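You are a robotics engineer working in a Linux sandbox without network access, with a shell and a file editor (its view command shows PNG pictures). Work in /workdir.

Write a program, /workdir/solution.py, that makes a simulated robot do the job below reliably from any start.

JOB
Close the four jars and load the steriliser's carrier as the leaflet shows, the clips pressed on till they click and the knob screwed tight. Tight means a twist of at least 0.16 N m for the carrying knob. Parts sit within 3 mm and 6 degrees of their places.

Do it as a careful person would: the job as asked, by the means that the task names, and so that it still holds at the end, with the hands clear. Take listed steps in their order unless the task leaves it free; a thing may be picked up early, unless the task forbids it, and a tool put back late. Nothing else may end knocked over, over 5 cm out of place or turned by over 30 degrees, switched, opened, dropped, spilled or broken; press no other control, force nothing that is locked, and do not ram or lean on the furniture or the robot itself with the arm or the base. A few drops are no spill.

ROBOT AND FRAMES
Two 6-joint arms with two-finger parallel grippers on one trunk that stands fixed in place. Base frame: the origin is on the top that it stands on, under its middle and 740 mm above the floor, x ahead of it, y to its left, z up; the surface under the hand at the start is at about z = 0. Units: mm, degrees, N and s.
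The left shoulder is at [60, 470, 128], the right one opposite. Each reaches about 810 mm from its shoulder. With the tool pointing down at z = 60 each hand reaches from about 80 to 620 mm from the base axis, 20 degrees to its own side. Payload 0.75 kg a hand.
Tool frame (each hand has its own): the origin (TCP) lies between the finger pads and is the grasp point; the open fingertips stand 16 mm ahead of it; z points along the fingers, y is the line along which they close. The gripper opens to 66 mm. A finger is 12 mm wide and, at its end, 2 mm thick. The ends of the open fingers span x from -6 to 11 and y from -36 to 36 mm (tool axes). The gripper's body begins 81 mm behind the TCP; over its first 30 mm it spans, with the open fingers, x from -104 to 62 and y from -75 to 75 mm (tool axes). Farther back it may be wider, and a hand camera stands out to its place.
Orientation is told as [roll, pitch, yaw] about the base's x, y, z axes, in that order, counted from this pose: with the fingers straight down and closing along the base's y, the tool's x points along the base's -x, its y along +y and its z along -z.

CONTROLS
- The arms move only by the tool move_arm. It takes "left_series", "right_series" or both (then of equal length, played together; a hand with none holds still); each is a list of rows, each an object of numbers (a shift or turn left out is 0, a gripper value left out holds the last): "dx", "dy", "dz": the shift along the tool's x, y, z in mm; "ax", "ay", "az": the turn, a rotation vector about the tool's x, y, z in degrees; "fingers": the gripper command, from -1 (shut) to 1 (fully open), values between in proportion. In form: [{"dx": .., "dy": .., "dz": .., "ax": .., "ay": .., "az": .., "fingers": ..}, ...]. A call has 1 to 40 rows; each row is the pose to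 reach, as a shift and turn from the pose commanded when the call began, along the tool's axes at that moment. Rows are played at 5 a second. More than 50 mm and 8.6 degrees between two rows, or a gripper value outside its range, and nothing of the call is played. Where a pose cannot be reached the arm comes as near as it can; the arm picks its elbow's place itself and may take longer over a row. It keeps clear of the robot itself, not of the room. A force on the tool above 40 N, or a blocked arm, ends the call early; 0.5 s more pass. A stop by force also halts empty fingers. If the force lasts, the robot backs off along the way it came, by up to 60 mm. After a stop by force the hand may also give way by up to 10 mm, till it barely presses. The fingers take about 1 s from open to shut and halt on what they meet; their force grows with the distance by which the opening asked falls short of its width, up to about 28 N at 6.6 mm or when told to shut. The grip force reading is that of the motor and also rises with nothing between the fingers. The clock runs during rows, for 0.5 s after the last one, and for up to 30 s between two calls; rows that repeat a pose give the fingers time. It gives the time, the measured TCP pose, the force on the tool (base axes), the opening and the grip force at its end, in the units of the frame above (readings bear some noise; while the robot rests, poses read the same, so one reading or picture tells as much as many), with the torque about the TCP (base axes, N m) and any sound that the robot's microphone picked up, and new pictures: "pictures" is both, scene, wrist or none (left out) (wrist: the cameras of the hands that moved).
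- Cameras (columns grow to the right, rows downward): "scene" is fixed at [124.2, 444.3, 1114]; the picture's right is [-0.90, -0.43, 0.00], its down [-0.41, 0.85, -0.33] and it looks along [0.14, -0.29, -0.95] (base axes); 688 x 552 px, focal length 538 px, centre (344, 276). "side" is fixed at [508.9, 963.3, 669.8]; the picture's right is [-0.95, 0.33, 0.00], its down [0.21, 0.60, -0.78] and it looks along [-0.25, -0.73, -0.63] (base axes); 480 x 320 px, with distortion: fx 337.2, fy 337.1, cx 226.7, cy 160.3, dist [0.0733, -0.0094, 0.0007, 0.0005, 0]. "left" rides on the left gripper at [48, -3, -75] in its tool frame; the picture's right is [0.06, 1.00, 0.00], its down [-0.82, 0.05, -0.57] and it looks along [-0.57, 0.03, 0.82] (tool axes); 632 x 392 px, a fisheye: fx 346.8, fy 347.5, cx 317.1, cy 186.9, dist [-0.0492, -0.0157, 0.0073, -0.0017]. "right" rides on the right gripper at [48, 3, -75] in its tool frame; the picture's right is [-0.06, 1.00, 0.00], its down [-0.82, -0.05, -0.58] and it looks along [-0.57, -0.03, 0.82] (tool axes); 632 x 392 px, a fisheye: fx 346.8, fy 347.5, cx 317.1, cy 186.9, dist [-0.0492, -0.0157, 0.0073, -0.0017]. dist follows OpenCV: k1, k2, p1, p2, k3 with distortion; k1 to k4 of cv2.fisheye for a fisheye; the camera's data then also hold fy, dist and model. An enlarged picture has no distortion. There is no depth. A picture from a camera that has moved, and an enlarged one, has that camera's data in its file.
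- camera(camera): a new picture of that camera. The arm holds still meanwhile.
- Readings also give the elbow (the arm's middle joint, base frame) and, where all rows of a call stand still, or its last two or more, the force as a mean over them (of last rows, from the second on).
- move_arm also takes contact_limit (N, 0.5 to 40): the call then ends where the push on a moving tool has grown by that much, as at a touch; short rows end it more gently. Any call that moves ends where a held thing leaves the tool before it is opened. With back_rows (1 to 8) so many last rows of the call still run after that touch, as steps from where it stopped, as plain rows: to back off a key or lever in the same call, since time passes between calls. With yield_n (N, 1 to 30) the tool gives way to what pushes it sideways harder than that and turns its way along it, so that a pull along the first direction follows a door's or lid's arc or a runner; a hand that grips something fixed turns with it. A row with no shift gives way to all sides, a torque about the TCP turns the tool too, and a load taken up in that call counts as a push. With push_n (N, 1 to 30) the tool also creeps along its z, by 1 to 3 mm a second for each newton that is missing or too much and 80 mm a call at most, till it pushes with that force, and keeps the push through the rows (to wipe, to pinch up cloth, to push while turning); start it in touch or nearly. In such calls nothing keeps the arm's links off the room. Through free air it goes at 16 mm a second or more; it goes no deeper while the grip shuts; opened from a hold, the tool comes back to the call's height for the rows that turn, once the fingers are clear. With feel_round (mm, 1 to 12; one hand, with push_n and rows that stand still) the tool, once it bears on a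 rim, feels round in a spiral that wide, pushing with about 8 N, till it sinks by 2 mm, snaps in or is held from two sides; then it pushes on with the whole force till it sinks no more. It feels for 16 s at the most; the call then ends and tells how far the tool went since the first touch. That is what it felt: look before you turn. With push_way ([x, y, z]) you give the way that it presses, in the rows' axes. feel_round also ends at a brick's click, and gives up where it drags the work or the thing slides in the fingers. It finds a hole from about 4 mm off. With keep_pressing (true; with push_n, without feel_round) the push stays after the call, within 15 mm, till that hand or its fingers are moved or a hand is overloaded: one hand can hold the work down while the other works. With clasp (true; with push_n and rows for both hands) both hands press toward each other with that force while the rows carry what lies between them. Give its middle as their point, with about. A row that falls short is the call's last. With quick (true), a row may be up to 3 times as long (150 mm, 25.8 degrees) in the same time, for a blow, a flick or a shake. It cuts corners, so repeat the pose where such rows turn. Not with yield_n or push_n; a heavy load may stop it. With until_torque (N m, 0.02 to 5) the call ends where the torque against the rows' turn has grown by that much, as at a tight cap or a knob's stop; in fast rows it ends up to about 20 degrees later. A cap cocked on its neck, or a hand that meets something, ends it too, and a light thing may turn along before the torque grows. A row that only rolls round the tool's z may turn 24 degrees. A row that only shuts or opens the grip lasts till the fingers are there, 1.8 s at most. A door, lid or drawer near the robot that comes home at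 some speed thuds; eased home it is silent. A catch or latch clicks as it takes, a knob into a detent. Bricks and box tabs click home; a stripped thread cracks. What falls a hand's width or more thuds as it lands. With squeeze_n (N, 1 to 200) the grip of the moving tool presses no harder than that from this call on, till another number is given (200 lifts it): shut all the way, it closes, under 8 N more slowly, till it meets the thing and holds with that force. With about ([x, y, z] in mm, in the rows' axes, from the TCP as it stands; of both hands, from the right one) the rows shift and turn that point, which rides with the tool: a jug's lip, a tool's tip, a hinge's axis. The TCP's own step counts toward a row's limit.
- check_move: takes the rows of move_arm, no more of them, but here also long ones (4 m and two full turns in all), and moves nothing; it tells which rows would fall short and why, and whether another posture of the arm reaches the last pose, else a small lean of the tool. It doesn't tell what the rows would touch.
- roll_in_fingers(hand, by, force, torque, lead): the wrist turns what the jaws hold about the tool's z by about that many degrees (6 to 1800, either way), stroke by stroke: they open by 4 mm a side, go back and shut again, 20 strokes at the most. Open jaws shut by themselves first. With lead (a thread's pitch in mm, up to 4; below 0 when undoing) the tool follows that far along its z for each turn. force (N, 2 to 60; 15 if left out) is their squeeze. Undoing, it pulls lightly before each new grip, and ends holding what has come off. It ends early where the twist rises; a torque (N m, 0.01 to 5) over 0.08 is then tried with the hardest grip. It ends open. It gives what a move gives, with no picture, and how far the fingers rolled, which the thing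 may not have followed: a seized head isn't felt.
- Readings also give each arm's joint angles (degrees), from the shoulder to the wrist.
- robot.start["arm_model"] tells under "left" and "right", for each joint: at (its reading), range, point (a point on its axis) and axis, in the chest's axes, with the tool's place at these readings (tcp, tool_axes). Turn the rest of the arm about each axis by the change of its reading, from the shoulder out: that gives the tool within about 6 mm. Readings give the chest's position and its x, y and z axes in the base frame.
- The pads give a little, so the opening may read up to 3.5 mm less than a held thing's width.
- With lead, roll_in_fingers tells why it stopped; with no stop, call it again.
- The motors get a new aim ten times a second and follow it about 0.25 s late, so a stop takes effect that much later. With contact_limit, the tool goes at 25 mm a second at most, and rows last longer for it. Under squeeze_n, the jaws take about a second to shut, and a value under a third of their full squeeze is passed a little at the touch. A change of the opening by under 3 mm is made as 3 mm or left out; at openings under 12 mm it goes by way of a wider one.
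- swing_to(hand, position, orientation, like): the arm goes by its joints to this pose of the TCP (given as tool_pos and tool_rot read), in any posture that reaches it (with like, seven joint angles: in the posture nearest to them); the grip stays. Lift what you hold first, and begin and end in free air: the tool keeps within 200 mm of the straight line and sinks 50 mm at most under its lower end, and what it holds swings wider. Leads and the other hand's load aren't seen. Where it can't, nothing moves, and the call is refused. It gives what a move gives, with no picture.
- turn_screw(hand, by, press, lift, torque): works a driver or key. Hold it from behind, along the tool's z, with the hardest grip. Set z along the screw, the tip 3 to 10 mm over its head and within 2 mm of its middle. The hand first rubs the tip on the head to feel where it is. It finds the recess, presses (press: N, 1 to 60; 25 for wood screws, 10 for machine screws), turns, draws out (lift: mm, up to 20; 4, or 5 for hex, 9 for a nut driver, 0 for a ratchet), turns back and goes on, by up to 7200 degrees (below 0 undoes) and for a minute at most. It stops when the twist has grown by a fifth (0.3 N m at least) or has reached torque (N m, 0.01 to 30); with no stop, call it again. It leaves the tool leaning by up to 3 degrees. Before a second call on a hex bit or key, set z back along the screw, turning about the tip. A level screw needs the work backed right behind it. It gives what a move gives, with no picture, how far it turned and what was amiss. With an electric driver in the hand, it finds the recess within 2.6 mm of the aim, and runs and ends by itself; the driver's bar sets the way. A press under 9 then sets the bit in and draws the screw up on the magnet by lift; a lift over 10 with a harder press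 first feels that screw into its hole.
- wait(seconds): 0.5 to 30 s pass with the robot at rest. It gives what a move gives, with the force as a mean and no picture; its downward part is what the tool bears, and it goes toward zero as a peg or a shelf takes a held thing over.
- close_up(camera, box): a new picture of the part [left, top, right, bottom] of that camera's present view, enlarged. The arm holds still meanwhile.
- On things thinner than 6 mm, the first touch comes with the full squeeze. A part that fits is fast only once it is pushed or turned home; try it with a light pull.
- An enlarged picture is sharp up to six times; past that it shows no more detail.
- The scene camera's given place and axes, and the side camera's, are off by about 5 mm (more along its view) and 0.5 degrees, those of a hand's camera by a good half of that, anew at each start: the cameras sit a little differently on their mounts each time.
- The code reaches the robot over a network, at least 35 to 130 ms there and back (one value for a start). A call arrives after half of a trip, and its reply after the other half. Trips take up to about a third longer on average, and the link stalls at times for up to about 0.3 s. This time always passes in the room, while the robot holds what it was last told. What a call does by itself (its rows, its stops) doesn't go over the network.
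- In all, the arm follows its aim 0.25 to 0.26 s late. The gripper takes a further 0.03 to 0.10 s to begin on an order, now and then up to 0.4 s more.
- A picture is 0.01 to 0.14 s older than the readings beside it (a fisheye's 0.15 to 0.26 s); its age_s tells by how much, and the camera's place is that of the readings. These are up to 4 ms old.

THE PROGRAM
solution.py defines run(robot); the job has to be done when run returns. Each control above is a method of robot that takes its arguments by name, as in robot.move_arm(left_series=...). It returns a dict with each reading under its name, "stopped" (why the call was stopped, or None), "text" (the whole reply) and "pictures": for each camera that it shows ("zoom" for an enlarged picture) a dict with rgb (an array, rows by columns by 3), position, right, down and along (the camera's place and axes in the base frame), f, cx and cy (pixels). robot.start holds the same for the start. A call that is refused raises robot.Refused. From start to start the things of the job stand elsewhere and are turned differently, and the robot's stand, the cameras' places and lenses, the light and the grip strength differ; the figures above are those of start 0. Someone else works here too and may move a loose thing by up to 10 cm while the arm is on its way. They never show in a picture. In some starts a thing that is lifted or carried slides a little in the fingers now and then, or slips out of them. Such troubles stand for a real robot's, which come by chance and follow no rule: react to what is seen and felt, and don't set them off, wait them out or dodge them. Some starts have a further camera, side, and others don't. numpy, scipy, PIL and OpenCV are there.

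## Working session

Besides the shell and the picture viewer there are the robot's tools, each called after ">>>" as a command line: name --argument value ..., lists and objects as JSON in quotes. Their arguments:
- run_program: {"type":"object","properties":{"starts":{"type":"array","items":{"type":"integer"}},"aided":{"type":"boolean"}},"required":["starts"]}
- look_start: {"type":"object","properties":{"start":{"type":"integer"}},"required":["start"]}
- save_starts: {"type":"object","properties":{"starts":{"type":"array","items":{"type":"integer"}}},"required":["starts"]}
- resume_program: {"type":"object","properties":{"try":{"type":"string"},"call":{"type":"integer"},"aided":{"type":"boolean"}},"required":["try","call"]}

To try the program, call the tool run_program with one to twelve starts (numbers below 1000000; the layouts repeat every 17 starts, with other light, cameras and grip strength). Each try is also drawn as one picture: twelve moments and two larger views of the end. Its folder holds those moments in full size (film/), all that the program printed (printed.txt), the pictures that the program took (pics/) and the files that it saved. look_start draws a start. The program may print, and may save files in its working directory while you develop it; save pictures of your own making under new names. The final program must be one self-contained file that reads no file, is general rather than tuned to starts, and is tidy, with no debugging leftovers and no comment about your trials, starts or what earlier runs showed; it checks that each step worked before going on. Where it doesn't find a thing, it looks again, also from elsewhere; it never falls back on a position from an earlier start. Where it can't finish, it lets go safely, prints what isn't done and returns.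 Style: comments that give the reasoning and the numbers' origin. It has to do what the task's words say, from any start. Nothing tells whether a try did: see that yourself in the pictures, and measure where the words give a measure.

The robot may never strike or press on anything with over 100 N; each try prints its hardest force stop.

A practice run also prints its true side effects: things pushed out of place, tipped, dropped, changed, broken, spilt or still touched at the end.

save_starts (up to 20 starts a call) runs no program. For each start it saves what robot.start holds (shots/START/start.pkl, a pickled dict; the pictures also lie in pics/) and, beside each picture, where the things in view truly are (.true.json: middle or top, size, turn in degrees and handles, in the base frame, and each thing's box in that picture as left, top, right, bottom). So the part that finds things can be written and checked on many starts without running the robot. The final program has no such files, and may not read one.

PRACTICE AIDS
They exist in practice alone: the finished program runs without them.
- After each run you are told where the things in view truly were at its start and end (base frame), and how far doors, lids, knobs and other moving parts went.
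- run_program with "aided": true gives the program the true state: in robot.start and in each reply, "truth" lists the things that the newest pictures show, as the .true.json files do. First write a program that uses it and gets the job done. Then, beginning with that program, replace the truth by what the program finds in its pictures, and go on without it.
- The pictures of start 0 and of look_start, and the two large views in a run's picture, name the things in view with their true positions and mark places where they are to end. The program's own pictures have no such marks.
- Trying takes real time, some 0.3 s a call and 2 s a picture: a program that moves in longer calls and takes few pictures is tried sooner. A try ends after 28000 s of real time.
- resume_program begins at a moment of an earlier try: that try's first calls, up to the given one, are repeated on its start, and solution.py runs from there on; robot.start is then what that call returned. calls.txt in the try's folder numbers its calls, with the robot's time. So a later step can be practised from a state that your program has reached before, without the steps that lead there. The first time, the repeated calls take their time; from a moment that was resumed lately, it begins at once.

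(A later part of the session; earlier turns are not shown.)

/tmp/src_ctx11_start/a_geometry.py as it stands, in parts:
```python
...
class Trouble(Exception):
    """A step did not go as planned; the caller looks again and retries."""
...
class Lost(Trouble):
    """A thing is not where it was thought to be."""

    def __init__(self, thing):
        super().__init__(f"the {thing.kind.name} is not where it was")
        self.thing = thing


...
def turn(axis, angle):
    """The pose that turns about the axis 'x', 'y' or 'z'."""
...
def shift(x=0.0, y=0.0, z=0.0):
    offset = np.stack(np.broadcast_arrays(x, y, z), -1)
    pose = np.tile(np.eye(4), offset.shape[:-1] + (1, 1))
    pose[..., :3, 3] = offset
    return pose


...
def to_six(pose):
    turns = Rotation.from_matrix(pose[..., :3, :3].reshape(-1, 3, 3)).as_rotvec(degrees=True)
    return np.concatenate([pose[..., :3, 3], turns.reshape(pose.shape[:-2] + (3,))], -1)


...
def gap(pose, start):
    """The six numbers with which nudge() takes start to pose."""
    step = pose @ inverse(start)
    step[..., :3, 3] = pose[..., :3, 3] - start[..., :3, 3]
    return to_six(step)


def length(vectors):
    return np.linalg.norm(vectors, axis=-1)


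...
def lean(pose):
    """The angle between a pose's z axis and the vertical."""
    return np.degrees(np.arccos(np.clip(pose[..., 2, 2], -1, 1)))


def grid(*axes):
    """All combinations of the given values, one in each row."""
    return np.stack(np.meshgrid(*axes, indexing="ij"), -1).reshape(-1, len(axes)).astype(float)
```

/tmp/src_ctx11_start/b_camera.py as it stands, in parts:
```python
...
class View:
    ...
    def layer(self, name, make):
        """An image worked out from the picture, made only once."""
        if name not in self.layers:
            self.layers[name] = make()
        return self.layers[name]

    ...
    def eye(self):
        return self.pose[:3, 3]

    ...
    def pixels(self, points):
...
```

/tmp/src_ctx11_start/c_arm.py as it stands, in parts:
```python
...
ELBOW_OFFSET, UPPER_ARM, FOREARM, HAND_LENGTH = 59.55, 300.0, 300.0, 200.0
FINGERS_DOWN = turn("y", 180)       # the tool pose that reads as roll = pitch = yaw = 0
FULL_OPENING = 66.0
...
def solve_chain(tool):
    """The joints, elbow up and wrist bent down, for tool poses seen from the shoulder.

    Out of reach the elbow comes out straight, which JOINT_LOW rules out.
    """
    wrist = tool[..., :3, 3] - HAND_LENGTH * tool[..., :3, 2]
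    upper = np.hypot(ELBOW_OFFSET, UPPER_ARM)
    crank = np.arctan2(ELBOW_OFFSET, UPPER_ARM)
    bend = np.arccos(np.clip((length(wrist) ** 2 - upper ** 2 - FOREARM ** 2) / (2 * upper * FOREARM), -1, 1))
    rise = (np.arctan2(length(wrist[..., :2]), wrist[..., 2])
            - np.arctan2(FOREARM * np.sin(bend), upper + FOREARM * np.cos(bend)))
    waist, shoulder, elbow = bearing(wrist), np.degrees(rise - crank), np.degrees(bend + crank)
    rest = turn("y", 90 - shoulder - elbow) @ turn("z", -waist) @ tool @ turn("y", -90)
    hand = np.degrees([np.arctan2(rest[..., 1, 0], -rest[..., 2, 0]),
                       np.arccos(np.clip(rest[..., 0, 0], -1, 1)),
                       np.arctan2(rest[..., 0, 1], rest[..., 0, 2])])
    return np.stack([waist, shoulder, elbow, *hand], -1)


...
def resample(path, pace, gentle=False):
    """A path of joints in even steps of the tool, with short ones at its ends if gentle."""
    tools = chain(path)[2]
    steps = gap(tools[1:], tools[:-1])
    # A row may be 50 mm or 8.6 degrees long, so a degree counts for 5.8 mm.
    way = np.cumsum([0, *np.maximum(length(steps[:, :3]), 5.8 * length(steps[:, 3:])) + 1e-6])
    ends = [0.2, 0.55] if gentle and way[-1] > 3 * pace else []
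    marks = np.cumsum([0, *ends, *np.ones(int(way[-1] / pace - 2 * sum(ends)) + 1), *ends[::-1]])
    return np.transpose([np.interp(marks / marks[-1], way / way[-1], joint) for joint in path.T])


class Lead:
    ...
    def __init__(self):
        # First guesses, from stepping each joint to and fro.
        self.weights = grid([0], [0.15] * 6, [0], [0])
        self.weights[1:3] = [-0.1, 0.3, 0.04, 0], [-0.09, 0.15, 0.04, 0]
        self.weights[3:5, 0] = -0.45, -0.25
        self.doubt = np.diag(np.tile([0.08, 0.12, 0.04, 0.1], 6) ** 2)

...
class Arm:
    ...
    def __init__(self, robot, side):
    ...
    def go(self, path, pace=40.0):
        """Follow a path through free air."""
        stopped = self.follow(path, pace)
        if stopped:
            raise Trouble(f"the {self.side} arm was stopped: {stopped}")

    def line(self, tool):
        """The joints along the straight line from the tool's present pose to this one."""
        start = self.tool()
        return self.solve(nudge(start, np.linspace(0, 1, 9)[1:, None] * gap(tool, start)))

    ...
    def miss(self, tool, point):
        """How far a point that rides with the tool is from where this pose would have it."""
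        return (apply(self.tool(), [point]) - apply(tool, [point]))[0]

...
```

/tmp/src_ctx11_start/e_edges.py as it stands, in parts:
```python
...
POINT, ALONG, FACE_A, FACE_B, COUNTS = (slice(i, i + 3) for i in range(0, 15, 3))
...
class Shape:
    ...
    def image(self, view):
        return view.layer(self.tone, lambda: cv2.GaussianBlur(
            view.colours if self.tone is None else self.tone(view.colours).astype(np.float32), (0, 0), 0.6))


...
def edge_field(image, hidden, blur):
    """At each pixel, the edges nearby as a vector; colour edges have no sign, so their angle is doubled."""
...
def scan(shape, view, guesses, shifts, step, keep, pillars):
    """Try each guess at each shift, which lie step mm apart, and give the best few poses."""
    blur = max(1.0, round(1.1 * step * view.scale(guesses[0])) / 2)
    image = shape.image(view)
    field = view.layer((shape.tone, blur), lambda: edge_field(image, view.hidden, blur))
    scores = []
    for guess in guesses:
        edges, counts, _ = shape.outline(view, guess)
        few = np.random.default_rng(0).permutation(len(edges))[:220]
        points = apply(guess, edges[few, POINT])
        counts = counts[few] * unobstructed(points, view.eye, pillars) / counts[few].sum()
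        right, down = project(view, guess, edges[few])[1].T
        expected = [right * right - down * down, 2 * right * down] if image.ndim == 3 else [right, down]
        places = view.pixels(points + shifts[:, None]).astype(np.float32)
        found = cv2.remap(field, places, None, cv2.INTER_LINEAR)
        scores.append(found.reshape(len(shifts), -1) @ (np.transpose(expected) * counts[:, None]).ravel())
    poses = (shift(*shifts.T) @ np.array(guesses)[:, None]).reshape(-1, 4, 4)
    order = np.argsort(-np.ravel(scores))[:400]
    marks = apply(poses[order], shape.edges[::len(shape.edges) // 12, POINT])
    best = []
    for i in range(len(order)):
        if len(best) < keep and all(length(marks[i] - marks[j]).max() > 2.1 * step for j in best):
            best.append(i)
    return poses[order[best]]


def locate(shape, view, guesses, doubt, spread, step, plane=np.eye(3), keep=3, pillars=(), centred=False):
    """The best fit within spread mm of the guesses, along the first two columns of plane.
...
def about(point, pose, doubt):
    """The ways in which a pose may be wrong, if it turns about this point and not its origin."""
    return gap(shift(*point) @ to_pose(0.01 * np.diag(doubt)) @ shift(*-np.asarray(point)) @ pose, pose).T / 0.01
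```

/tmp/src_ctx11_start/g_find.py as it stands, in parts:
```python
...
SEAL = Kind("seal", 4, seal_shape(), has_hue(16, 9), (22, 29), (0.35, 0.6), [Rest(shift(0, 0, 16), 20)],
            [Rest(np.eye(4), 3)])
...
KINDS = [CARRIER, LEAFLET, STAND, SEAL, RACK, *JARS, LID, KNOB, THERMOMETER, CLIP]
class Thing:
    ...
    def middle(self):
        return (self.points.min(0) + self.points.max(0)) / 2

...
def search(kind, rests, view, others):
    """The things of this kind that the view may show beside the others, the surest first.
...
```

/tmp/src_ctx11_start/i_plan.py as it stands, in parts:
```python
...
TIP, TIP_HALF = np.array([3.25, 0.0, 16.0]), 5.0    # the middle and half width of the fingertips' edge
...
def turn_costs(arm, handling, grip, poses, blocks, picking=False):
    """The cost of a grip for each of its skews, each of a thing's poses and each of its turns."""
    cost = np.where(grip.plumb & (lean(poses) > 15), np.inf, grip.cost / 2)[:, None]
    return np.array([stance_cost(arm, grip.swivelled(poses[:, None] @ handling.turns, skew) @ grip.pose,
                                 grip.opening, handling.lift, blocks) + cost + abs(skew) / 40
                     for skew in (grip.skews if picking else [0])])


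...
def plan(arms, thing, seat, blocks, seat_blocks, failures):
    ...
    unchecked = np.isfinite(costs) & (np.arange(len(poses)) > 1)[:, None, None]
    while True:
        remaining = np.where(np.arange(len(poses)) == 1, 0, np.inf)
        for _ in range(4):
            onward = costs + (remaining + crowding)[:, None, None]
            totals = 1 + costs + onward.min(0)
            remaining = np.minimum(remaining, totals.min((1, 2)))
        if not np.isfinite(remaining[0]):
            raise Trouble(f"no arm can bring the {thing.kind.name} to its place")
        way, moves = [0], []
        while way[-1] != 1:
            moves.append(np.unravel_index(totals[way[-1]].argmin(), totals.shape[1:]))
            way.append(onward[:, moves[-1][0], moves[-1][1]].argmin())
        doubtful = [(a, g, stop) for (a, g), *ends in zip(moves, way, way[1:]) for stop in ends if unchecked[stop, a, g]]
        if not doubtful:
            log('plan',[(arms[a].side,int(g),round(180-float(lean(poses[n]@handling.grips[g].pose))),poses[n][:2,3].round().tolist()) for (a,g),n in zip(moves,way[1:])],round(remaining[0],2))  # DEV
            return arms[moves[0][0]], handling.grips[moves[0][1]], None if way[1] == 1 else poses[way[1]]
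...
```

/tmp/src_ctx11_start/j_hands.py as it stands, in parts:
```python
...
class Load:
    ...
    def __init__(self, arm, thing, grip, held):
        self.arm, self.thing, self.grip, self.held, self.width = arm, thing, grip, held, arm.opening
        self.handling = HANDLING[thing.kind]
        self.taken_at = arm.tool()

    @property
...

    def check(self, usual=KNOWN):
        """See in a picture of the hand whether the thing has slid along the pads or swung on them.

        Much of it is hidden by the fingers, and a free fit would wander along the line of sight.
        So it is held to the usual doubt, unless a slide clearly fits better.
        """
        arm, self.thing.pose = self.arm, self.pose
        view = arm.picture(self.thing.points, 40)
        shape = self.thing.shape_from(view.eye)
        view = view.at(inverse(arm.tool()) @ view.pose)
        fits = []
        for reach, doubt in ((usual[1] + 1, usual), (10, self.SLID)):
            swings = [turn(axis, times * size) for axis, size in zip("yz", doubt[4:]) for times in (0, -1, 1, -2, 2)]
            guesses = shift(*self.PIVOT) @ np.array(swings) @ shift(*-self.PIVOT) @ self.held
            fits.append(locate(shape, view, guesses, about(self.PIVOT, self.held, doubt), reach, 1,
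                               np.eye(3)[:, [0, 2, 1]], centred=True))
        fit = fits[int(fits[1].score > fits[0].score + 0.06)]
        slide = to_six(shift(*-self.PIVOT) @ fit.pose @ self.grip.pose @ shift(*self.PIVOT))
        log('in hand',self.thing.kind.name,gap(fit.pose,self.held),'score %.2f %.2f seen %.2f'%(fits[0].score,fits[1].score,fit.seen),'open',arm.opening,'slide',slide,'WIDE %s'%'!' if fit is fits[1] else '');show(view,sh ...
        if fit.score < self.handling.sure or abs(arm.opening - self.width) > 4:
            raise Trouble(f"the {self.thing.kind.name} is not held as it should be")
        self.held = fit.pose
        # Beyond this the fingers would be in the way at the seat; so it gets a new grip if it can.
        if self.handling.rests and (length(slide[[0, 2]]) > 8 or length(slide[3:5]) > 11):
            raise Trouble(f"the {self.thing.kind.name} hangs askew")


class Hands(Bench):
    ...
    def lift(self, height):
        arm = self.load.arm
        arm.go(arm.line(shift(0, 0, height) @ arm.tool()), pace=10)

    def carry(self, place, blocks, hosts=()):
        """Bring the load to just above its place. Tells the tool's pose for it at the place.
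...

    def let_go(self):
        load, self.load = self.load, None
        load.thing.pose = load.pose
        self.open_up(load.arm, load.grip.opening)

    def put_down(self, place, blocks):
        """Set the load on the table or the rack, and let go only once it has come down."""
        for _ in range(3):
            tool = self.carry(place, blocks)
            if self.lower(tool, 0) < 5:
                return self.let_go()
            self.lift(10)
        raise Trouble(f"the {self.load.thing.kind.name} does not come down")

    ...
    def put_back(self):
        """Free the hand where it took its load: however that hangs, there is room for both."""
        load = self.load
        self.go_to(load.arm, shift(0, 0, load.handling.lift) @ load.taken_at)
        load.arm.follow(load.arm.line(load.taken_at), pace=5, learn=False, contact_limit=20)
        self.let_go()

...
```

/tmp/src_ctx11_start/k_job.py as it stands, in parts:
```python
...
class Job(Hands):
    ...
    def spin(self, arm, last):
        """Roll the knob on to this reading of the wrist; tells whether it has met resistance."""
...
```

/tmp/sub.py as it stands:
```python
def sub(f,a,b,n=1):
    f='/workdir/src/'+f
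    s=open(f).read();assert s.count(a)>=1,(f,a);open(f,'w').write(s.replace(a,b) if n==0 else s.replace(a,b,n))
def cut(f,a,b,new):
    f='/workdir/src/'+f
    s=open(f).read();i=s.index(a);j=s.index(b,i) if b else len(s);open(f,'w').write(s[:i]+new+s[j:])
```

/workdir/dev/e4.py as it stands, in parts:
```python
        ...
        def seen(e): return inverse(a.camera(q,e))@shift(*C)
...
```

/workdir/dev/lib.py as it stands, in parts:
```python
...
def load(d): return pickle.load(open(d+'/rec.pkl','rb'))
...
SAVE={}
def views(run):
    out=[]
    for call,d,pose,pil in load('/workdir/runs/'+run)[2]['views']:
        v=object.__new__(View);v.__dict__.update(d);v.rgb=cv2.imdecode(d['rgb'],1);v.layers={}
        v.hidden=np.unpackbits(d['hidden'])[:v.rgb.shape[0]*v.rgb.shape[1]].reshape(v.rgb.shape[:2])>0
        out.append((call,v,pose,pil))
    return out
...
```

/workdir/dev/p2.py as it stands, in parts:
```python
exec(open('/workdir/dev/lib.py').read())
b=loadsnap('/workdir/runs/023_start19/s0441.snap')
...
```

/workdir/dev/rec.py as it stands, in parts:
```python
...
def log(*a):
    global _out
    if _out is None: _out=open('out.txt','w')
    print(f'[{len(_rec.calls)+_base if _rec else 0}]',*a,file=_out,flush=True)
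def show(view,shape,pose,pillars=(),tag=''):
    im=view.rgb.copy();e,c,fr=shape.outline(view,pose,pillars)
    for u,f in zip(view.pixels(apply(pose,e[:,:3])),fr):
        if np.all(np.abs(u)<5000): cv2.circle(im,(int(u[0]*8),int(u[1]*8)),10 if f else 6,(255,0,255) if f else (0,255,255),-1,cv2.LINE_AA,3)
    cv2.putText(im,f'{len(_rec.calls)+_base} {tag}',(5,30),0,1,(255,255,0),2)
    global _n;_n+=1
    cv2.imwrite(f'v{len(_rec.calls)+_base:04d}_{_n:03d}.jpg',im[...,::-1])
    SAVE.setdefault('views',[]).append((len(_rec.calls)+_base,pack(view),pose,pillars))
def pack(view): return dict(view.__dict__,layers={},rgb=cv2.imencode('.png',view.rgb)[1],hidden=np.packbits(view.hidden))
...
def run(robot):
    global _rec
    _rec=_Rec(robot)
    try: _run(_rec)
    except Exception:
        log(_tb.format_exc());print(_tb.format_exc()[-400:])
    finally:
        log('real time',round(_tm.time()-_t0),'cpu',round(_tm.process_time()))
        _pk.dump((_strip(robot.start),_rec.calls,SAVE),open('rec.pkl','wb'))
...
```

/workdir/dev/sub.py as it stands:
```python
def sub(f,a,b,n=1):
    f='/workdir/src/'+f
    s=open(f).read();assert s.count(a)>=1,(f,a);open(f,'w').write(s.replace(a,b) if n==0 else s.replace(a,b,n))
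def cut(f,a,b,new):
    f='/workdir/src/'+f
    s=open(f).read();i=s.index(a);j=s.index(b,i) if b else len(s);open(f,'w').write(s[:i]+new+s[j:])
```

```bash
cd /workdir
cat > /tmp/e1.py <<'E'
exec(open('/workdir/dev/sub.py').read())
# 4. slow down near the stretch
sub('c_arm.py','''    # A row may be 50 mm or 8.6 degrees long, so a degree counts for 5.8 mm.
    way = np.cumsum([0, *np.maximum(length(steps[:, :3]), 5.8 * length(steps[:, 3:])) + 1e-6])
''','''    # A row may be 50 mm or 8.6 degrees long, so a degree counts for 5.8 mm. The drag of a nearly
    # straight elbow reads as a large force on the tool, so there its degrees count for much more.
    bend = np.radians(np.clip((path[1:, 2] + path[:-1, 2]) / 2 - ELBOW_CRANK, 12, 90))
    sizes = [length(steps[:, :3]), 5.8 * length(steps[:, 3:]), 2.5 * np.abs(np.diff(path[:, 2])) / np.sin(bend) ** 2]
    way = np.cumsum([0, *np.max(sizes, 0) + 1e-6])
''')
sub('c_arm.py','''FINGERS_DOWN = turn("y", 180) ''','''ELBOW_CRANK = np.degrees(np.arctan2(ELBOW_OFFSET, UPPER_ARM))      # the elbow's reading with the arm straight
FINGERS_DOWN = turn("y", 180) ''')
sub('c_arm.py','''    crank = np.arctan2(ELBOW_OFFSET, UPPER_ARM)
''','')
sub('c_arm.py','np.degrees(rise - crank), np.degrees(bend + crank)','np.degrees(rise) - ELBOW_CRANK, np.degrees(bend) + ELBOW_CRANK')
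sub('j_hands.py','''        arm = self.load.arm
        arm.go(arm.line(shift(0, 0, height) @ arm.tool()), pace=10)

''','''        """At a stretch the joints' friction may swallow most of a lift, so what is missing is made up."""
        arm = self.load.arm
        tool = shift(0, 0, height) @ arm.tool()
        for _ in range(4):
            arm.go(arm.line(tool), pace=10)
            log('  lift',arm.miss(tool,TIP))  # DEV
            if arm.miss(tool, TIP)[2] > -5:
                break

''')
# 1, 2. in-hand check
cut('j_hands.py','''        fits = []
        for reach, doubt in ((usual[1]''','''        slide = to_six(''','''        # A seal that slides between the pads spins about its own middle.
        spins = (-5, 5, -10, 10, -15, 15) if self.thing.kind is SEAL else ()
        held, slid = self.fit(shape, view, usual, usual[1] + 1), self.fit(shape, view, self.SLID, 10, spins)
        # Where little of it shows, some slide always fits a bit better.
        fit = slid if slid.score > held.score + 0.06 and (slid.seen > 0.45 or held.score < self.handling.sure) else held
''')
sub('j_hands.py',"%(fits[0].score,fits[1].score,fit.seen)","%(held.score,slid.score,fit.seen)")
sub('j_hands.py',"if fit is fits[1] else","if fit is slid else")
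sub('j_hands.py','''    def check(self, usual=KNOWN):''','''    def fit(self, shape, view, doubt, reach, spins=()):
        """The held pose that best fits a view given in the tool frame."""
        swings = [turn(axis, times * size) for axis, size in zip("yz", doubt[4:]) for times in (0, -1, 1, -2, 2)]
        guesses = [*(shift(*self.PIVOT) @ np.array(swings) @ shift(*-self.PIVOT) @ self.held),
                   *(self.held @ turn("z", spin) for spin in spins)]
        modes = np.column_stack([about(self.PIVOT, self.held, doubt),
                                 gap(self.held @ turn("z", max(spins, default=0) / 2), self.held)])
        return locate(shape, view, guesses, modes, reach, 1, np.eye(3)[:, [0, 2, 1]], centred=True)

    def check(self, usual=KNOWN):''')
# 3. poses after letting go
sub('j_hands.py','''        self.taken_at = arm.tool()
''','''        self.taken_at, self.taken_from = arm.tool(), thing.pose
''')
sub('j_hands.py','''    def let_go(self):
        load, self.load = self.load, None
        load.thing.pose = load.pose
''','''    def let_go(self, pose=None):
        """Open the hand and draw it back. The load comes to lie in this pose, if that is known."""
        load, self.load = self.load, None
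        load.thing.pose = load.pose if pose is None else pose
''')
sub('j_hands.py','''                return self.let_go()
            self.lift(10)''','''                return self.let_go(tool @ self.load.held)
            self.lift(10)''')
sub('j_hands.py','''learn=False, contact_limit=20)
        self.let_go()''','''learn=False, contact_limit=20)
        self.let_go(load.taken_from)''')
sub('i_plan.py','''    cost = np.where(grip.plumb & (lean(poses) > 15), np.inf, grip.cost / 2)[:, None]
''','''    cost = np.where(grip.plumb & (lean(poses) > 15), np.inf, grip.cost / 2)[:, None]
    poses = shift(0, 0, 2.5 * picking) @ poses      # a measured pose may have the thing sunk into the table
''')
sub('i_plan.py','''            raise Trouble(f"no arm can bring the {thing.kind.name} to its place")''','''            raise Lost(thing, "cannot be brought to its place from where it seems to be")''')
sub('a_geometry.py','''    def __init__(self, thing):
        super().__init__(f"the {thing.kind.name} is not where it was")''','''    def __init__(self, thing, how="is not where it was"):
        super().__init__(f"the {thing.kind.name} {how}")''')
E
python3 /tmp/e1.py; ./mk.sh; grep -n "crank" src/c_arm.py; grep -n "taken_from" src/*.py; sed -n 1,40p dev/p3.py
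```

```text
src/j_hands.py:38:        self.taken_at, self.taken_from = arm.tool(), thing.pose
src/j_hands.py:280:        self.let_go(load.taken_from)
exec(open('dev/lib.py').read())
D=pickle.load(open('dev/det.pkl','rb'));K={k.name:k for k in KINDS}
for s in (list(map(int,sys.argv[1:])) or sorted(D)):
    st=pickle.load(open(f'shots/{s%17}/start.pkl','rb'))
    b=Job(type('R',(),{'start':st}));b.things=[Thing(K[n],p) for n,p in D[s]];print('==',s);b.searched=True
    if not b.all(CARRIER): print([n for n,p in D[s]]);continue
    for t in b.things:
        z={'seal':16,'thermometer':6}.get(t.kind.name,0)
        if lean(t.pose)<10: t.pose=shift(0,0,z)@levelled(t.pose)
        elif t.kind is CLIP: t.pose[2,3]=7
    for step in b.steps:
        while 1:
            seats=[x for x in step if x.thing is None and (not x.below or x.below.thing) and b.loose(x.kind)]
            if not seats: break
            t0=time.time();t,seat=b.choose(seats);P=seat.pose(b.carrier);out=[]
            log=lambda *a: out.append(a)
            try: plan(b.arms,t,P,b.blocks(t),b.blocks(t,*seat.stack),[])
            except Trouble as e: print(t.kind.name,t.pose[:2,3].round(),e)
            if out and (out[0][2]>3.2 or t.kind in(KNOB,THERMOMETER) or time.time()-t0>5): print(t.kind.name,t.pose[:2,3].round(),*out[0],round(time.time()-t0,1))
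            t.pose=P;seat.thing=t
```

```bash
cd /workdir; grep -h "real time" runs/03[3-5]*/out.txt; free -m; nproc; df -h /workdir | tail -1; du -sh runs
```

```text
[1645] real time 2519 cpu 136
[548] real time 779 cpu 58
[1174] real time 1788 cpu 117
[1058] real time 1732 cpu 106
[381] real time 596 cpu 41
[343] real time 557 cpu 38
[293] real time 501 cpu 38
[1403] real time 2555 cpu 172
[443] real time 852 cpu 88
[816] real time 1429 cpu 116
[448] real time 750 cpu 60
               total        used        free      shared  buff/cache   available
Mem:            3984         367        3157          13         695        3617
Swap:              0           0           0
2
/dev/vda        252G  7.6G   74G  10% /
5.5G	runs
```

```bash
cd /workdir; cat > /tmp/e2.py <<'E'
exec(open('/workdir/dev/sub.py').read())
sub('e_edges.py','''    image = shape.image(view)
    field = view.layer((shape.tone, blur), lambda: edge_field(image, view.hidden, blur))
''','''    image, origins = shape.image(view), np.array(guesses)[:, :3, 3]
    reach = length(shape.edges[:, POINT]).max() + length(shifts).max() + 4 * step
    bounds = view.pixels(grid(*np.linspace(origins.min(0) - reach, origins.max(0) + reach, 3).T))
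    low, high = np.clip(bounds.min(0), 0, view.size - 8).astype(int), np.clip(bounds.max(0), 0, view.size).astype(int) + 8
    window = np.s_[low[1]:high[1], low[0]:high[0]]
    field = edge_field(image[window], view.hidden[window], blur)
''')
sub('e_edges.py','places = view.pixels(points + shifts[:, None]).astype(np.float32)','places = (view.pixels(points + shifts[:, None]) - low).astype(np.float32)')
E
python3 /tmp/e2.py; python3 /tmp/m1.py
python3 - <<'E'
s=open('/workdir/dev/rec.py').read()
s=s.replace("    SAVE.setdefault('views',[]).append((len(_rec.calls)+_base,pack(view),pose,pillars))","    with open('views.pkl','ab') as f: _pk.dump((len(_rec.calls)+_base,pack(view),pose,pillars),f)")
s=s.replace("round(_tm.process_time()))","round(_tm.process_time()),'peak',__import__('resource').getrusage(0).ru_maxrss//1024)")
open('/workdir/dev/rec.py','w').write(s)
s=open('/workdir/dev/lib.py').read()
s=s.replace("""    for call,d,pose,pil in load('/workdir/runs/'+run)[2]['views']:
""","""    def each():
        if not os.path.exists(f'/workdir/runs/{run}/views.pkl'): yield from load('/workdir/runs/'+run)[2]['views'];return
        with open(f'/workdir/runs/{run}/views.pkl','rb') as f:
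            while f.peek(1): yield pickle.load(f)
    for call,d,pose,pil in each():
        if not lo<=call<=hi: continue
""").replace("def views(run):","def views(run,lo=0,hi=1e9):")
open('/workdir/dev/lib.py','w').write(s)
E
ls runs/035_start107 | grep -v -E "^v0|^v1|^s0|^s1"
```

```text
import now 104 peak 105
loaded now 124 peak 130
carrier 0.6 now 135 peak 346
leaflet 1.0 now 187 peak 409
stand 0.3 now 187 peak 409
seal 0.6 now 188 peak 409
rack 0.6 now 171 peak 409
cherry jar 0.1 now 175 peak 409
bean jar 0.4 now 136 peak 409
mirabelle jar 0.4 now 136 peak 409
damson jar 0.4 now 136 peak 409
lid 0.4 now 171 peak 409
knob 0.3 now 184 peak 409
thermometer 0.3 now 186 peak 409
clip 1.3 now 186 peak 409
snap now 186 peak 409
best_postures now 187 peak 409
plan cherry jar 2.7 now 187 peak 409
plan seal 2.0 now 187 peak 409
plan lid 0.5 now 187 peak 409
plan clip 2.7 now 187 peak 409
plan knob 1.2 now 187 peak 409
plan thermometer 0.3 now 187 peak 409
calls.txt
film
film.png
out.txt
pics
printed.txt
rec.pkl
solution.py
```

```bash
cd /workdir; cat > /tmp/m2.py <<'E'
import resource,tracemalloc
exec(open('dev/lib.py').read())
d=pickle.load(open('/tmp/ov.pkl','rb'))
v=object.__new__(View);v.__dict__.update(d);v.rgb=cv2.imdecode(d['rgb'],1);v.layers={}
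v.hidden=np.unpackbits(d['hidden'])[:v.rgb.shape[0]*v.rgb.shape[1]].reshape(v.rgb.shape[:2])>0
tracemalloc.start()
def wrapf(n):
    f=globals()[n]
    def g(*a,**k):
        b=tracemalloc.get_traced_memory()[0];tracemalloc.reset_peak();r=f(*a,**k);c,p=tracemalloc.get_traced_memory()
        if p-b>25e6: print(n,b>>20,c>>20,p>>20)
        return r
    globals()[n]=g
for n in('patches','scan','edge_field','plan_view','off_table'): wrapf(n)
for kind in KINDS[:3]:
    print(kind.name);f=search(kind,kind.rests,v,[])
E
python3 /tmp/m2.py
```

```text
carrier
plan_view 0 88 105
plan_view 88 98 121
off_table 88 101 137
patches 0 100 137
scan 100 179 202
leaflet
plan_view 2 90 108
patches 2 90 96
edge_field 143 165 243
scan 90 143 243
edge_field 143 169 260
scan 143 143 260
edge_field 143 159 216
scan 143 143 216
stand
plan_view 2 90 108
patches 2 90 99
scan 90 169 175
```

>>> run_program --starts '[109,121,123,204,205,207]' --aided true

```text
start 109: the program ran to its end; ended at 1851 s after 1158 calls; force stops 0; side effects: none; picture: runs/036_start109/film.png
truly, at the start (base frame, mm): jar carrier middle [410.0, 13.0, 74.0], turned -92.0 degrees; cherry jar middle [451.0, 220.0, 41.0], turned -63.0 degrees; rubber seal middle [272.0, -196.0, 18.0], turned 180.0 degrees; glass lid middle [345.0, 290.0, 9.0], turned -140.0 degrees; bean jar middle [441.0, 322.0, 41.0], turned -76.0 degrees; rubber seal middle [272.0, -280.0, 18.0], turned 180.0 degrees; glass lid middle [187.0, 123.0, 9.0], turned -138.0 degrees; mirabelle jar middle [465.0, 499.0, 41.0], turned -134.0 degrees; rubber seal middle [271.0, -364.0, 18.0], turned 180.0 degrees; glass lid middle [207.0, 214.0, 9.0], turned 3.0 degrees; damson jar middle [594.0, 17.0, 41.0], turned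 108.0 degrees; rubber seal middle [271.0, -448.0, 18.0], turned 180.0 degrees; glass lid middle [340.0, 182.0, 9.0], turned 79.0 degrees; preserving thermometer middle [618.0, -137.0, 98.0], turned -91.0 degrees; spring clip middle [698.0, -325.0, 7.0], turned -66.0 degrees; spring clip middle [179.0, 20.0, 7.0], turned -126.0 degrees
truly, at the end (base frame, mm): jar carrier middle [408.0, 13.0, 74.0], turned -91.0 degrees; cherry jar middle [454.0, 59.0, 53.0], turned -95.0 degrees; rubber seal middle [458.0, 64.0, 92.0], turned 44.0 degrees; glass lid middle [362.0, -33.0, 95.0], turned -35.0 degrees; bean jar middle [455.0, -34.0, 53.0], turned 75.0 degrees; rubber seal middle [366.0, -29.0, 92.0], turned 44.0 degrees; glass lid middle [454.0, -35.0, 95.0], turned -139.0 degrees; mirabelle jar middle [362.0, 60.0, 53.0], turned 168.0 degrees; rubber seal middle [365.0, 56.0, 92.0], turned -44.0 degrees; glass lid middle [454.0, 60.0, 95.0], turned 151.0 degrees; damson jar middle [361.0, -33.0, 53.0], turned 156.0 degrees; rubber seal middle [459.0, -38.0, 92.0], turned -46.0 degrees; glass lid middle [362.0, 59.0, 95.0], turned 72.0 degrees; preserving thermometer middle [496.0, 11.0, 104.0], turned -78.0 degrees; spring clip middle [361.0, -33.0, 99.0], turned 89.0 degrees; spring clip middle [454.0, 59.0, 99.0], turned -91.0 degrees
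Trouble: the seal is not where it was
Trouble: the clip sits askew
The jars are closed and the carrier is loaded.

start 121: the program ran to its end; ended at 832 s after 469 calls; force stops 0; side effects: none; picture: runs/036_start121/film.png
truly, at the start (base frame, mm): jar carrier middle [395.0, -51.0, 74.0], turned -89.0 degrees; cherry jar middle [403.0, 212.0, 41.0], turned -27.0 degrees; rubber seal middle [283.0, -239.0, 18.0], turned -180.0 degrees; glass lid middle [330.0, 116.0, 9.0], turned 75.0 degrees; bean jar middle [203.0, -9.0, 41.0], turned 116.0 degrees; rubber seal middle [284.0, -323.0, 18.0], turned -180.0 degrees; glass lid middle [172.0, 246.0, 9.0], turned -145.0 degrees; mirabelle jar middle [399.0, 389.0, 41.0], turned -34.0 degrees; rubber seal middle [285.0, -407.0, 18.0], turned -180.0 degrees; glass lid middle [527.0, 275.0, 9.0], turned -50.0 degrees; damson jar middle [267.0, 240.0, 41.0], turned 66.0 degrees; rubber seal middle [285.0, -491.0, 18.0], turned -180.0 degrees; glass lid middle [208.0, 424.0, 9.0], turned 13.0 degrees; preserving thermometer middle [509.0, -225.0, 98.0], turned -105.0 degrees; spring clip middle [581.0, -41.0, 7.0], turned -123.0 degrees; spring clip middle [387.0, -320.0, 7.0], turned 153.0 degrees
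truly, at the end (base frame, mm): jar carrier middle [395.0, -51.0, 74.0], turned -89.0 degrees; cherry jar middle [441.0, -3.0, 53.0], turned -168.0 degrees; rubber seal middle [283.0, -239.0, 18.0], turned -180.0 degrees; glass lid middle [330.0, 116.0, 9.0], turned 75.0 degrees; bean jar middle [444.0, -97.0, 53.0], turned 142.0 degrees; rubber seal middle [284.0, -323.0, 18.0], turned -180.0 degrees; glass lid middle [172.0, 246.0, 9.0], turned -145.0 degrees; mirabelle jar middle [348.0, -6.0, 53.0], turned -27.0 degrees; rubber seal middle [285.0, -407.0, 18.0], turned -180.0 degrees; glass lid middle [527.0, 275.0, 9.0], turned -50.0 degrees; damson jar middle [219.0, 121.0, 27.0], turned -5.0 degrees; rubber seal middle [285.0, -491.0, 18.0], turned -180.0 degrees; glass lid middle [208.0, 424.0, 9.0], turned 13.0 degrees; preserving thermometer middle [509.0, -225.0, 98.0], turned -105.0 degrees; spring clip middle [581.0, -41.0, 7.0], turned -123.0 degrees; spring clip middle [387.0, -320.0, 7.0], turned 153.0 degrees
Trouble: the left arm was stopped: stopped in row 7 (left hand): the held thing left the tool; the commanded pose is now the measured one
Trouble: the damson jar is not where it was
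Gave up: no damson jar is to be found
Not done: damson jar not in place (1); seal not in place (4); lid not in place (4); clip not in place (4); knob not in place (1); thermometer not in place (1); knob not tight

start 123: the program ran to its end; ended at 851 s after 516 calls; force stops 12, the hardest at 40 N; side effects: none; picture: runs/036_start123/film.png
truly, at the start (base frame, mm): jar carrier middle [372.0, 97.0, 74.0], turned -96.0 degrees; cherry jar middle [141.0, 320.0, 41.0], turned -96.0 degrees; rubber seal middle [301.0, -118.0, 18.0], turned -179.0 degrees; glass lid middle [186.0, 31.0, 9.0], turned -58.0 degrees; bean jar middle [453.0, 310.0, 41.0], turned -170.0 degrees; rubber seal middle [302.0, -202.0, 18.0], turned -179.0 degrees; glass lid middle [326.0, 317.0, 9.0], turned -81.0 degrees; mirabelle jar middle [471.0, 407.0, 41.0], turned 145.0 degrees; rubber seal middle [303.0, -286.0, 18.0], turned -179.0 degrees; glass lid middle [222.0, 476.0, 9.0], turned -133.0 degrees; damson jar middle [642.0, -10.0, 41.0], turned -17.0 degrees; rubber seal middle [304.0, -370.0, 18.0], turned -179.0 degrees; glass lid middle [350.0, 433.0, 9.0], turned -136.0 degrees; preserving thermometer middle [610.0, -116.0, 98.0], turned -108.0 degrees; spring clip middle [203.0, -296.0, 7.0], turned 111.0 degrees; spring clip middle [493.0, -152.0, 7.0], turned 17.0 degrees
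truly, at the end (base frame, mm): jar carrier middle [372.0, 97.0, 74.0], turned -96.0 degrees; cherry jar middle [423.0, 138.0, 53.0], turned -50.0 degrees; rubber seal middle [301.0, -118.0, 18.0], turned -179.0 degrees; glass lid middle [186.0, 31.0, 9.0], turned -58.0 degrees; bean jar middle [413.0, 45.0, 53.0], turned 169.0 degrees; rubber seal middle [302.0, -202.0, 18.0], turned -179.0 degrees; glass lid middle [326.0, 317.0, 9.0], turned -81.0 degrees; mirabelle jar middle [331.0, 148.0, 53.0], turned 111.0 degrees; rubber seal middle [303.0, -286.0, 18.0], turned -179.0 degrees; glass lid middle [222.0, 476.0, 9.0], turned -133.0 degrees; damson jar middle [636.0, -6.0, 41.0], turned -13.0 degrees; rubber seal middle [304.0, -370.0, 18.0], turned -179.0 degrees; glass lid middle [350.0, 433.0, 9.0], turned -136.0 degrees; preserving thermometer middle [610.0, -116.0, 98.0], turned -108.0 degrees; spring clip middle [203.0, -296.0, 7.0], turned 111.0 degrees; spring clip middle [493.0, -152.0, 7.0], turned 17.0 degrees
orce on the tool passed its limit at 40 N (the readings are from after the stop); the commanded pose is now the measured one
Trouble: the mirabelle jar is not where it was
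Trouble: the left arm was stopped: stopped in row 3 (left hand): the force on the tool passed its limit at 40 N (the readings are from after the stop); the commanded pose is now the measured one
Trouble: the left arm was stopped: stopped in row 3 (left hand): the force on the tool passed its limit at 40 N (the readings are from after the stop); the commanded pose is now the measured one
Trouble: the right arm was stopped: stopped in row 6 (right hand): the force on the tool passed its limit at 40 N (the readings are from after the stop); the commanded pose is now the measured one
Trouble: the right arm was stopped: stopped in row 5 (right hand): the force on the tool passed its limit at 40 N (the readings are from after the stop); the commanded pose is now the measured one
Trouble: the left arm was stopped: stopped in row 5 (left hand): the force on the tool passed its limit at 40 N (the readings are from after the stop); the commanded pose is now the measured one
Trouble: the right arm was stopped: stopped in row 3 (right hand): the force on the tool passed its limit at 40 N (the readings are from after the stop); the commanded pose is now the measured one
Trouble: the left arm was stopped: stopped in row 3 (left hand): the force on the tool passed its limit at 40 N (the readings are from after the stop); the commanded pose is now the measured one
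Trouble: the left arm was stopped: stopped in row 2 (left hand): the force on the tool passed its limit at 40 N (the readings are from after the stop); the commanded pose is now the measured one
Trouble: the right arm was stopped: stopped in row 4 (right hand): the force on the tool passed its limit at 40 N (the readings are from after the stop); the commanded pose is now the measured one
Trouble: the left arm was stopped: stopped in row 3 (left hand): the force on the tool passed its limit at 40 N (the readings are from after the stop); the commanded pose is now the measured one
Gave up: the left arm was stopped: stopped in row 3 (left hand): the force on the tool passed its limit at 40 N (the readings are from after the stop); the commanded pose is now the measured one
Not done: damson jar not in place (1); seal not in place (4); lid not in place (4); clip not in place (4); knob not in place (1); thermometer not in place (1); knob not tight

start 204: the program ran to its end; ended at 5090 s after 2000 calls; force stops 1, the hardest at 50 N; side effects: none; picture: runs/036_start204/film.png
truly, at the start (base frame, mm): jar carrier middle [374.0, 45.0, 74.0], turned -92.0 degrees; cherry jar middle [193.0, 301.0, 41.0], turned -99.0 degrees; rubber seal middle [223.0, -137.0, 18.0], turned 178.0 degrees; glass lid middle [552.0, 182.0, 9.0], turned 3.0 degrees; bean jar middle [488.0, 333.0, 41.0], turned 152.0 degrees; rubber seal middle [220.0, -221.0, 18.0], turned 178.0 degrees; glass lid middle [178.0, 41.0, 9.0], turned 155.0 degrees; mirabelle jar middle [474.0, 588.0, 41.0], turned 169.0 degrees; rubber seal middle [217.0, -305.0, 18.0], turned 178.0 degrees; glass lid middle [425.0, 451.0, 9.0], turned 24.0 degrees; damson jar middle [554.0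, 74.0, 41.0], turned 128.0 degrees; rubber seal middle [214.0, -389.0, 18.0], turned 178.0 degrees; glass lid middle [209.0, 419.0, 9.0], turned 134.0 degrees; preserving thermometer middle [573.0, -156.0, 98.0], turned -92.0 degrees; spring clip middle [649.0, -237.0, 7.0], turned 86.0 degrees; spring clip middle [551.0, -19.0, 7.0], turned -44.0 degrees
truly, at the end (base frame, mm): jar carrier middle [374.0, 45.0, 74.0], turned -92.0 degrees; cherry jar middle [424.0, 90.0, 53.0], turned -41.0 degrees; rubber seal middle [428.0, 93.0, 92.0], turned 43.0 degrees; glass lid middle [327.0, -1.0, 95.0], turned -75.0 degrees; bean jar middle [419.0, -2.0, 53.0], turned 34.0 degrees; rubber seal middle [333.0, 89.0, 92.0], turned -46.0 degrees; glass lid middle [424.0, 89.0, 95.0], turned -132.0 degrees; mirabelle jar middle [329.0, 93.0, 53.0], turned 106.0 degrees; rubber seal middle [422.0, -5.0, 92.0], turned -48.0 degrees; glass lid middle [329.0, 93.0, 95.0], turned -24.0 degrees; damson jar middle [327.0, 0.0, 53.0], turned -164.0 degrees; rubber seal middle [331.0, 3.0, 92.0], turned 42.0 degrees; glass lid middle [419.0, -2.0, 95.0], turned -108.0 degrees; preserving thermometer middle [573.0, -156.0, 98.0], turned -92.0 degrees; spring clip middle [329.0, 93.0, 99.0], turned 88.0 degrees; spring clip middle [551.0, -19.0, 7.0], turned -44.0 degrees
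Trouble: the bean jar is not where it was
Trouble: the damson jar is not held as it should be
Trouble: the clip cannot be brought to its place from where it seems to be
Trouble: the clip cannot be brought to its place from where it seems to be
Trouble: the clip cannot be brought to its place from where it seems to be
Trouble: the clip cannot be brought to its place from where it seems to be
Trouble: no free way for the left arm
Trouble: the left hand has met something
Trouble: the left hand has met something
Trouble: the left hand has met something
Trouble: the clip cannot be brought to its place from where it seems to be
Trouble: the clip cannot be brought to its place from where it seems to be
Trouble: no free way for the left arm
Trouble: the left arm was stopped: stopped in row 9 (left hand): the force on the tool passed its limit at 50 N (the readings are from after the stop); the commanded pose is now the measured one
Trouble: a move of the left arm was refused: row 5 steps farther than a row can; nothing moved
Trouble: a move of the left arm was refused: row 5 steps farther than a row can; nothing moved
Trouble: a move of the left arm was refused: row 5 steps farther than a row can; nothing moved
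Trouble: a move of the left arm was refused: row 5 steps farther than a row can; nothing moved
Trouble: a move of the left arm was refused: row 5 steps farther than a row can; nothing moved
Trouble: a move of the left arm was refused: row 5 steps farther than a row can; nothing moved
Gave up: a move of the left arm was refused: row 5 steps farther than a row can; nothing moved
Gave up: a move of the left arm was refused: row 5 steps farther than a row can; nothing moved
Not done: clip not in place (1); knob not in place (1); thermometer not in place (1); knob not tight

start 205: the program ran to its end; ended at 1957 s after 1195 calls; force stops 0; side effects: none; picture: runs/036_start205/film.png
truly, at the start (base frame, mm): jar carrier middle [189.0, 20.0, 74.0], turned 168.0 degrees; cherry jar middle [491.0, 249.0, 41.0], turned 135.0 degrees; rubber seal middle [246.0, -193.0, 18.0], turned 180.0 degrees; glass lid middle [432.0, 152.0, 9.0], turned 85.0 degrees; bean jar middle [441.0, 21.0, 41.0], turned -140.0 degrees; rubber seal middle [246.0, -277.0, 18.0], turned 180.0 degrees; glass lid middle [45.0, 261.0, 9.0], turned -31.0 degrees; mirabelle jar middle [262.0, 522.0, 41.0], turned -23.0 degrees; rubber seal middle [245.0, -361.0, 18.0], turned 180.0 degrees; glass lid middle [184.0, 273.0, 9.0], turned 97.0 degrees; damson jar middle [480.0, 412.0, 41.0], turned 40.0 degrees; rubber seal middle [245.0, -445.0, 18.0], turned 180.0 degrees; glass lid middle [347.0, 314.0, 9.0], turned -41.0 degrees; preserving thermometer middle [568.0, -118.0, 98.0], turned -87.0 degrees; spring clip middle [77.0, -177.0, 7.0], turned -4.0 degrees; spring clip middle [454.0, -484.0, 7.0], turned 175.0 degrees
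truly, at the end (base frame, mm): jar carrier middle [189.0, 20.0, 74.0], turned 168.0 degrees; cherry jar middle [225.0, -36.0, 53.0], turned 82.0 degrees; rubber seal middle [156.0, 71.0, 92.0], turned -56.0 degrees; glass lid middle [152.0, 74.0, 95.0], turned 60.0 degrees; bean jar middle [133.0, -16.0, 53.0], turned -110.0 degrees; rubber seal middle [228.0, -41.0, 92.0], turned -56.0 degrees; glass lid middle [242.0, 56.0, 95.0], turned -55.0 degrees; mirabelle jar middle [243.0, 56.0, 53.0], turned -155.0 degrees; rubber seal middle [238.0, 53.0, 92.0], turned -146.0 degrees; glass lid middle [225.0, -37.0, 95.0], turned 84.0 degrees; damson jar middle [153.0, 75.0, 53.0], turned -33.0 degrees; rubber seal middle [128.0, -18.0, 92.0], turned -146.0 degrees; glass lid middle [133.0, -16.0, 95.0], turned -111.0 degrees; preserving thermometer middle [170.0, -66.0, 104.0], turned 79.0 degrees; spring clip middle [225.0, -36.0, 99.0], turned -12.0 degrees; spring clip middle [153.0, 75.0, 99.0], turned 168.0 degrees
Trouble: the left arm was stopped: stopped in row 2 (left hand): the held thing left the tool; the commanded pose is now the measured one
Trouble: the cherry jar is not where it was
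The jars are closed and the carrier is loaded.

start 207: the program ran to its end; ended at 1790 s after 1172 calls; force stops 0; side effects: none; picture: runs/036_start207/film.png
truly, at the start (base frame, mm): jar carrier middle [347.0, 91.0, 74.0], turned -88.0 degrees; cherry jar middle [232.0, 567.0, 41.0], turned 160.0 degrees; rubber seal middle [232.0, -103.0, 18.0], turned 170.0 degrees; glass lid middle [458.0, 374.0, 9.0], turned -13.0 degrees; bean jar middle [138.0, 280.0, 41.0], turned 84.0 degrees; rubber seal middle [218.0, -186.0, 18.0], turned 170.0 degrees; glass lid middle [432.0, 288.0, 9.0], turned -95.0 degrees; mirabelle jar middle [365.0, 589.0, 41.0], turned 24.0 degrees; rubber seal middle [203.0, -269.0, 18.0], turned 170.0 degrees; glass lid middle [309.0, 258.0, 9.0], turned 96.0 degrees; damson jar middle [410.0, 491.0, 41.0], turned 161.0 degrees; rubber seal middle [189.0, -352.0, 18.0], turned 170.0 degrees; glass lid middle [239.0, 391.0, 9.0], turned -2.0 degrees; preserving thermometer middle [491.0, -96.0, 98.0], turned -92.0 degrees; spring clip middle [192.0, 0.0, 7.0], turned -108.0 degrees; spring clip middle [618.0, 0.0, 7.0], turned -87.0 degrees
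truly, at the end (base frame, mm): jar carrier middle [347.0, 91.0, 74.0], turned -88.0 degrees; cherry jar middle [393.0, 140.0, 53.0], turned 31.0 degrees; rubber seal middle [397.0, 144.0, 92.0], turned 47.0 degrees; glass lid middle [298.0, 137.0, 95.0], turned -58.0 degrees; bean jar middle [396.0, 46.0, 53.0], turned 94.0 degrees; rubber seal middle [307.0, 46.0, 92.0], turned 46.0 degrees; glass lid middle [303.0, 42.0, 95.0], turned -154.0 degrees; mirabelle jar middle [299.0, 136.0, 53.0], turned -56.0 degrees; rubber seal middle [400.0, 43.0, 92.0], turned -43.0 degrees; glass lid middle [397.0, 45.0, 95.0], turned 82.0 degrees; damson jar middle [303.0, 42.0, 53.0], turned 57.0 degrees; rubber seal middle [302.0, 133.0, 92.0], turned -43.0 degrees; glass lid middle [394.0, 140.0, 95.0], turned 30.0 degrees; preserving thermometer middle [435.0, 95.0, 104.0], turned 2.0 degrees; spring clip middle [396.0, 46.0, 99.0], turned 93.0 degrees; spring clip middle [393.0, 140.0, 99.0], turned -88.0 degrees
Trouble: the clip is not where it was
The jars are closed and the carrier is loaded.
```

```bash
cd /workdir; grep -h "real time" runs/036*/out.txt; sort -k2 -n /tmp/mon.txt | tail -2; sort -k3 -n /tmp/mon.txt | tail -2; awk 'NR%30==0' /tmp/mon.txt; grep -nE "TROUBLE|plan|EXAMINE|found|truth" runs/036_start121/out.txt | cut -c1-250 | tail -62
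```

```text
[1158] real time 2044 cpu 116 peak 429
[469] real time 739 cpu 62 peak 419
[516] real time 800 cpu 67 peak 430
[2000] real time 5466 cpu 1693 peak 619
[1195] real time 2100 cpu 132 peak 414
[1172] real time 2002 cpu 126 peak 425
08:38:04 1766 1.72
08:36:14 1799 2.87
08:37:34 1758 2.71
08:36:14 1799 2.87
08:39:24 1164 1.42
08:44:25 1241 0.66
08:49:27 958 0.43
08:54:27 961 0.51
08:59:28 977 0.49
09:04:29 1064 0.63
09:09:30 720 0.46
09:14:31 523 0.28
09:19:32 575 0.64
09:24:33 489 0.33
09:29:34 540 0.33
09:34:35 563 0.66
09:39:36 569 0.58
219:[315]   found damson jar []
220:[315]   found damson jar []
222:[318]   found damson jar []
223:[318]   found damson jar []
225:[325]   found damson jar []
226:[325]   found damson jar []
228:[328]   found damson jar []
229:[328]   found damson jar []
231:[331]   found damson jar []
232:[331]   found damson jar []
234:[338]   found damson jar []
235:[338]   found damson jar []
237:[341]   found damson jar ['[ 655. -413.   39.] 0.26/0.37']
238:[341]   found damson jar ['[ 655. -413.   39.] 0.26/0.37']
240:[344]   found damson jar []
241:[344]   found damson jar []
243:[351]   found damson jar []
244:[351]   found damson jar []
245:[367]   found damson jar []
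246:[367]   found damson jar []
248:[372]   found damson jar []
249:[372]   found damson jar []
251:[379]   found damson jar []
252:[379]   found damson jar []
254:[386]   found damson jar []
255:[386]   found damson jar []
257:[393]   found damson jar []
258:[393]   found damson jar []
260:[399]   found damson jar []
261:[399]   found damson jar []
263:[406]   found damson jar []
264:[406]   found damson jar []
266:[409]   found damson jar []
267:[409]   found damson jar []
269:[412]   found damson jar []
270:[412]   found damson jar []
272:[418]   found damson jar []
273:[418]   found damson jar []
275:[421]   found damson jar []
276:[421]   found damson jar []
278:[424]   found damson jar []
279:[424]   found damson jar []
281:[427]   found damson jar []
282:[427]   found damson jar []
284:[430]   found damson jar []
285:[430]   found damson jar []
287:[433]   found damson jar []
288:[433]   found damson jar []
290:[440]   found damson jar []
291:[440]   found damson jar []
293:[443]   found damson jar []
294:[443]   found damson jar []
296:[446]   found damson jar []
297:[446]   found damson jar []
299:[453]   found damson jar []
300:[453]   found damson jar []
302:[456]   found damson jar []
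303:[456]   found damson jar []
305:[459]   found damson jar []
306:[459]   found damson jar []
308:[466]   found damson jar []
309:[466]   found damson jar []
```

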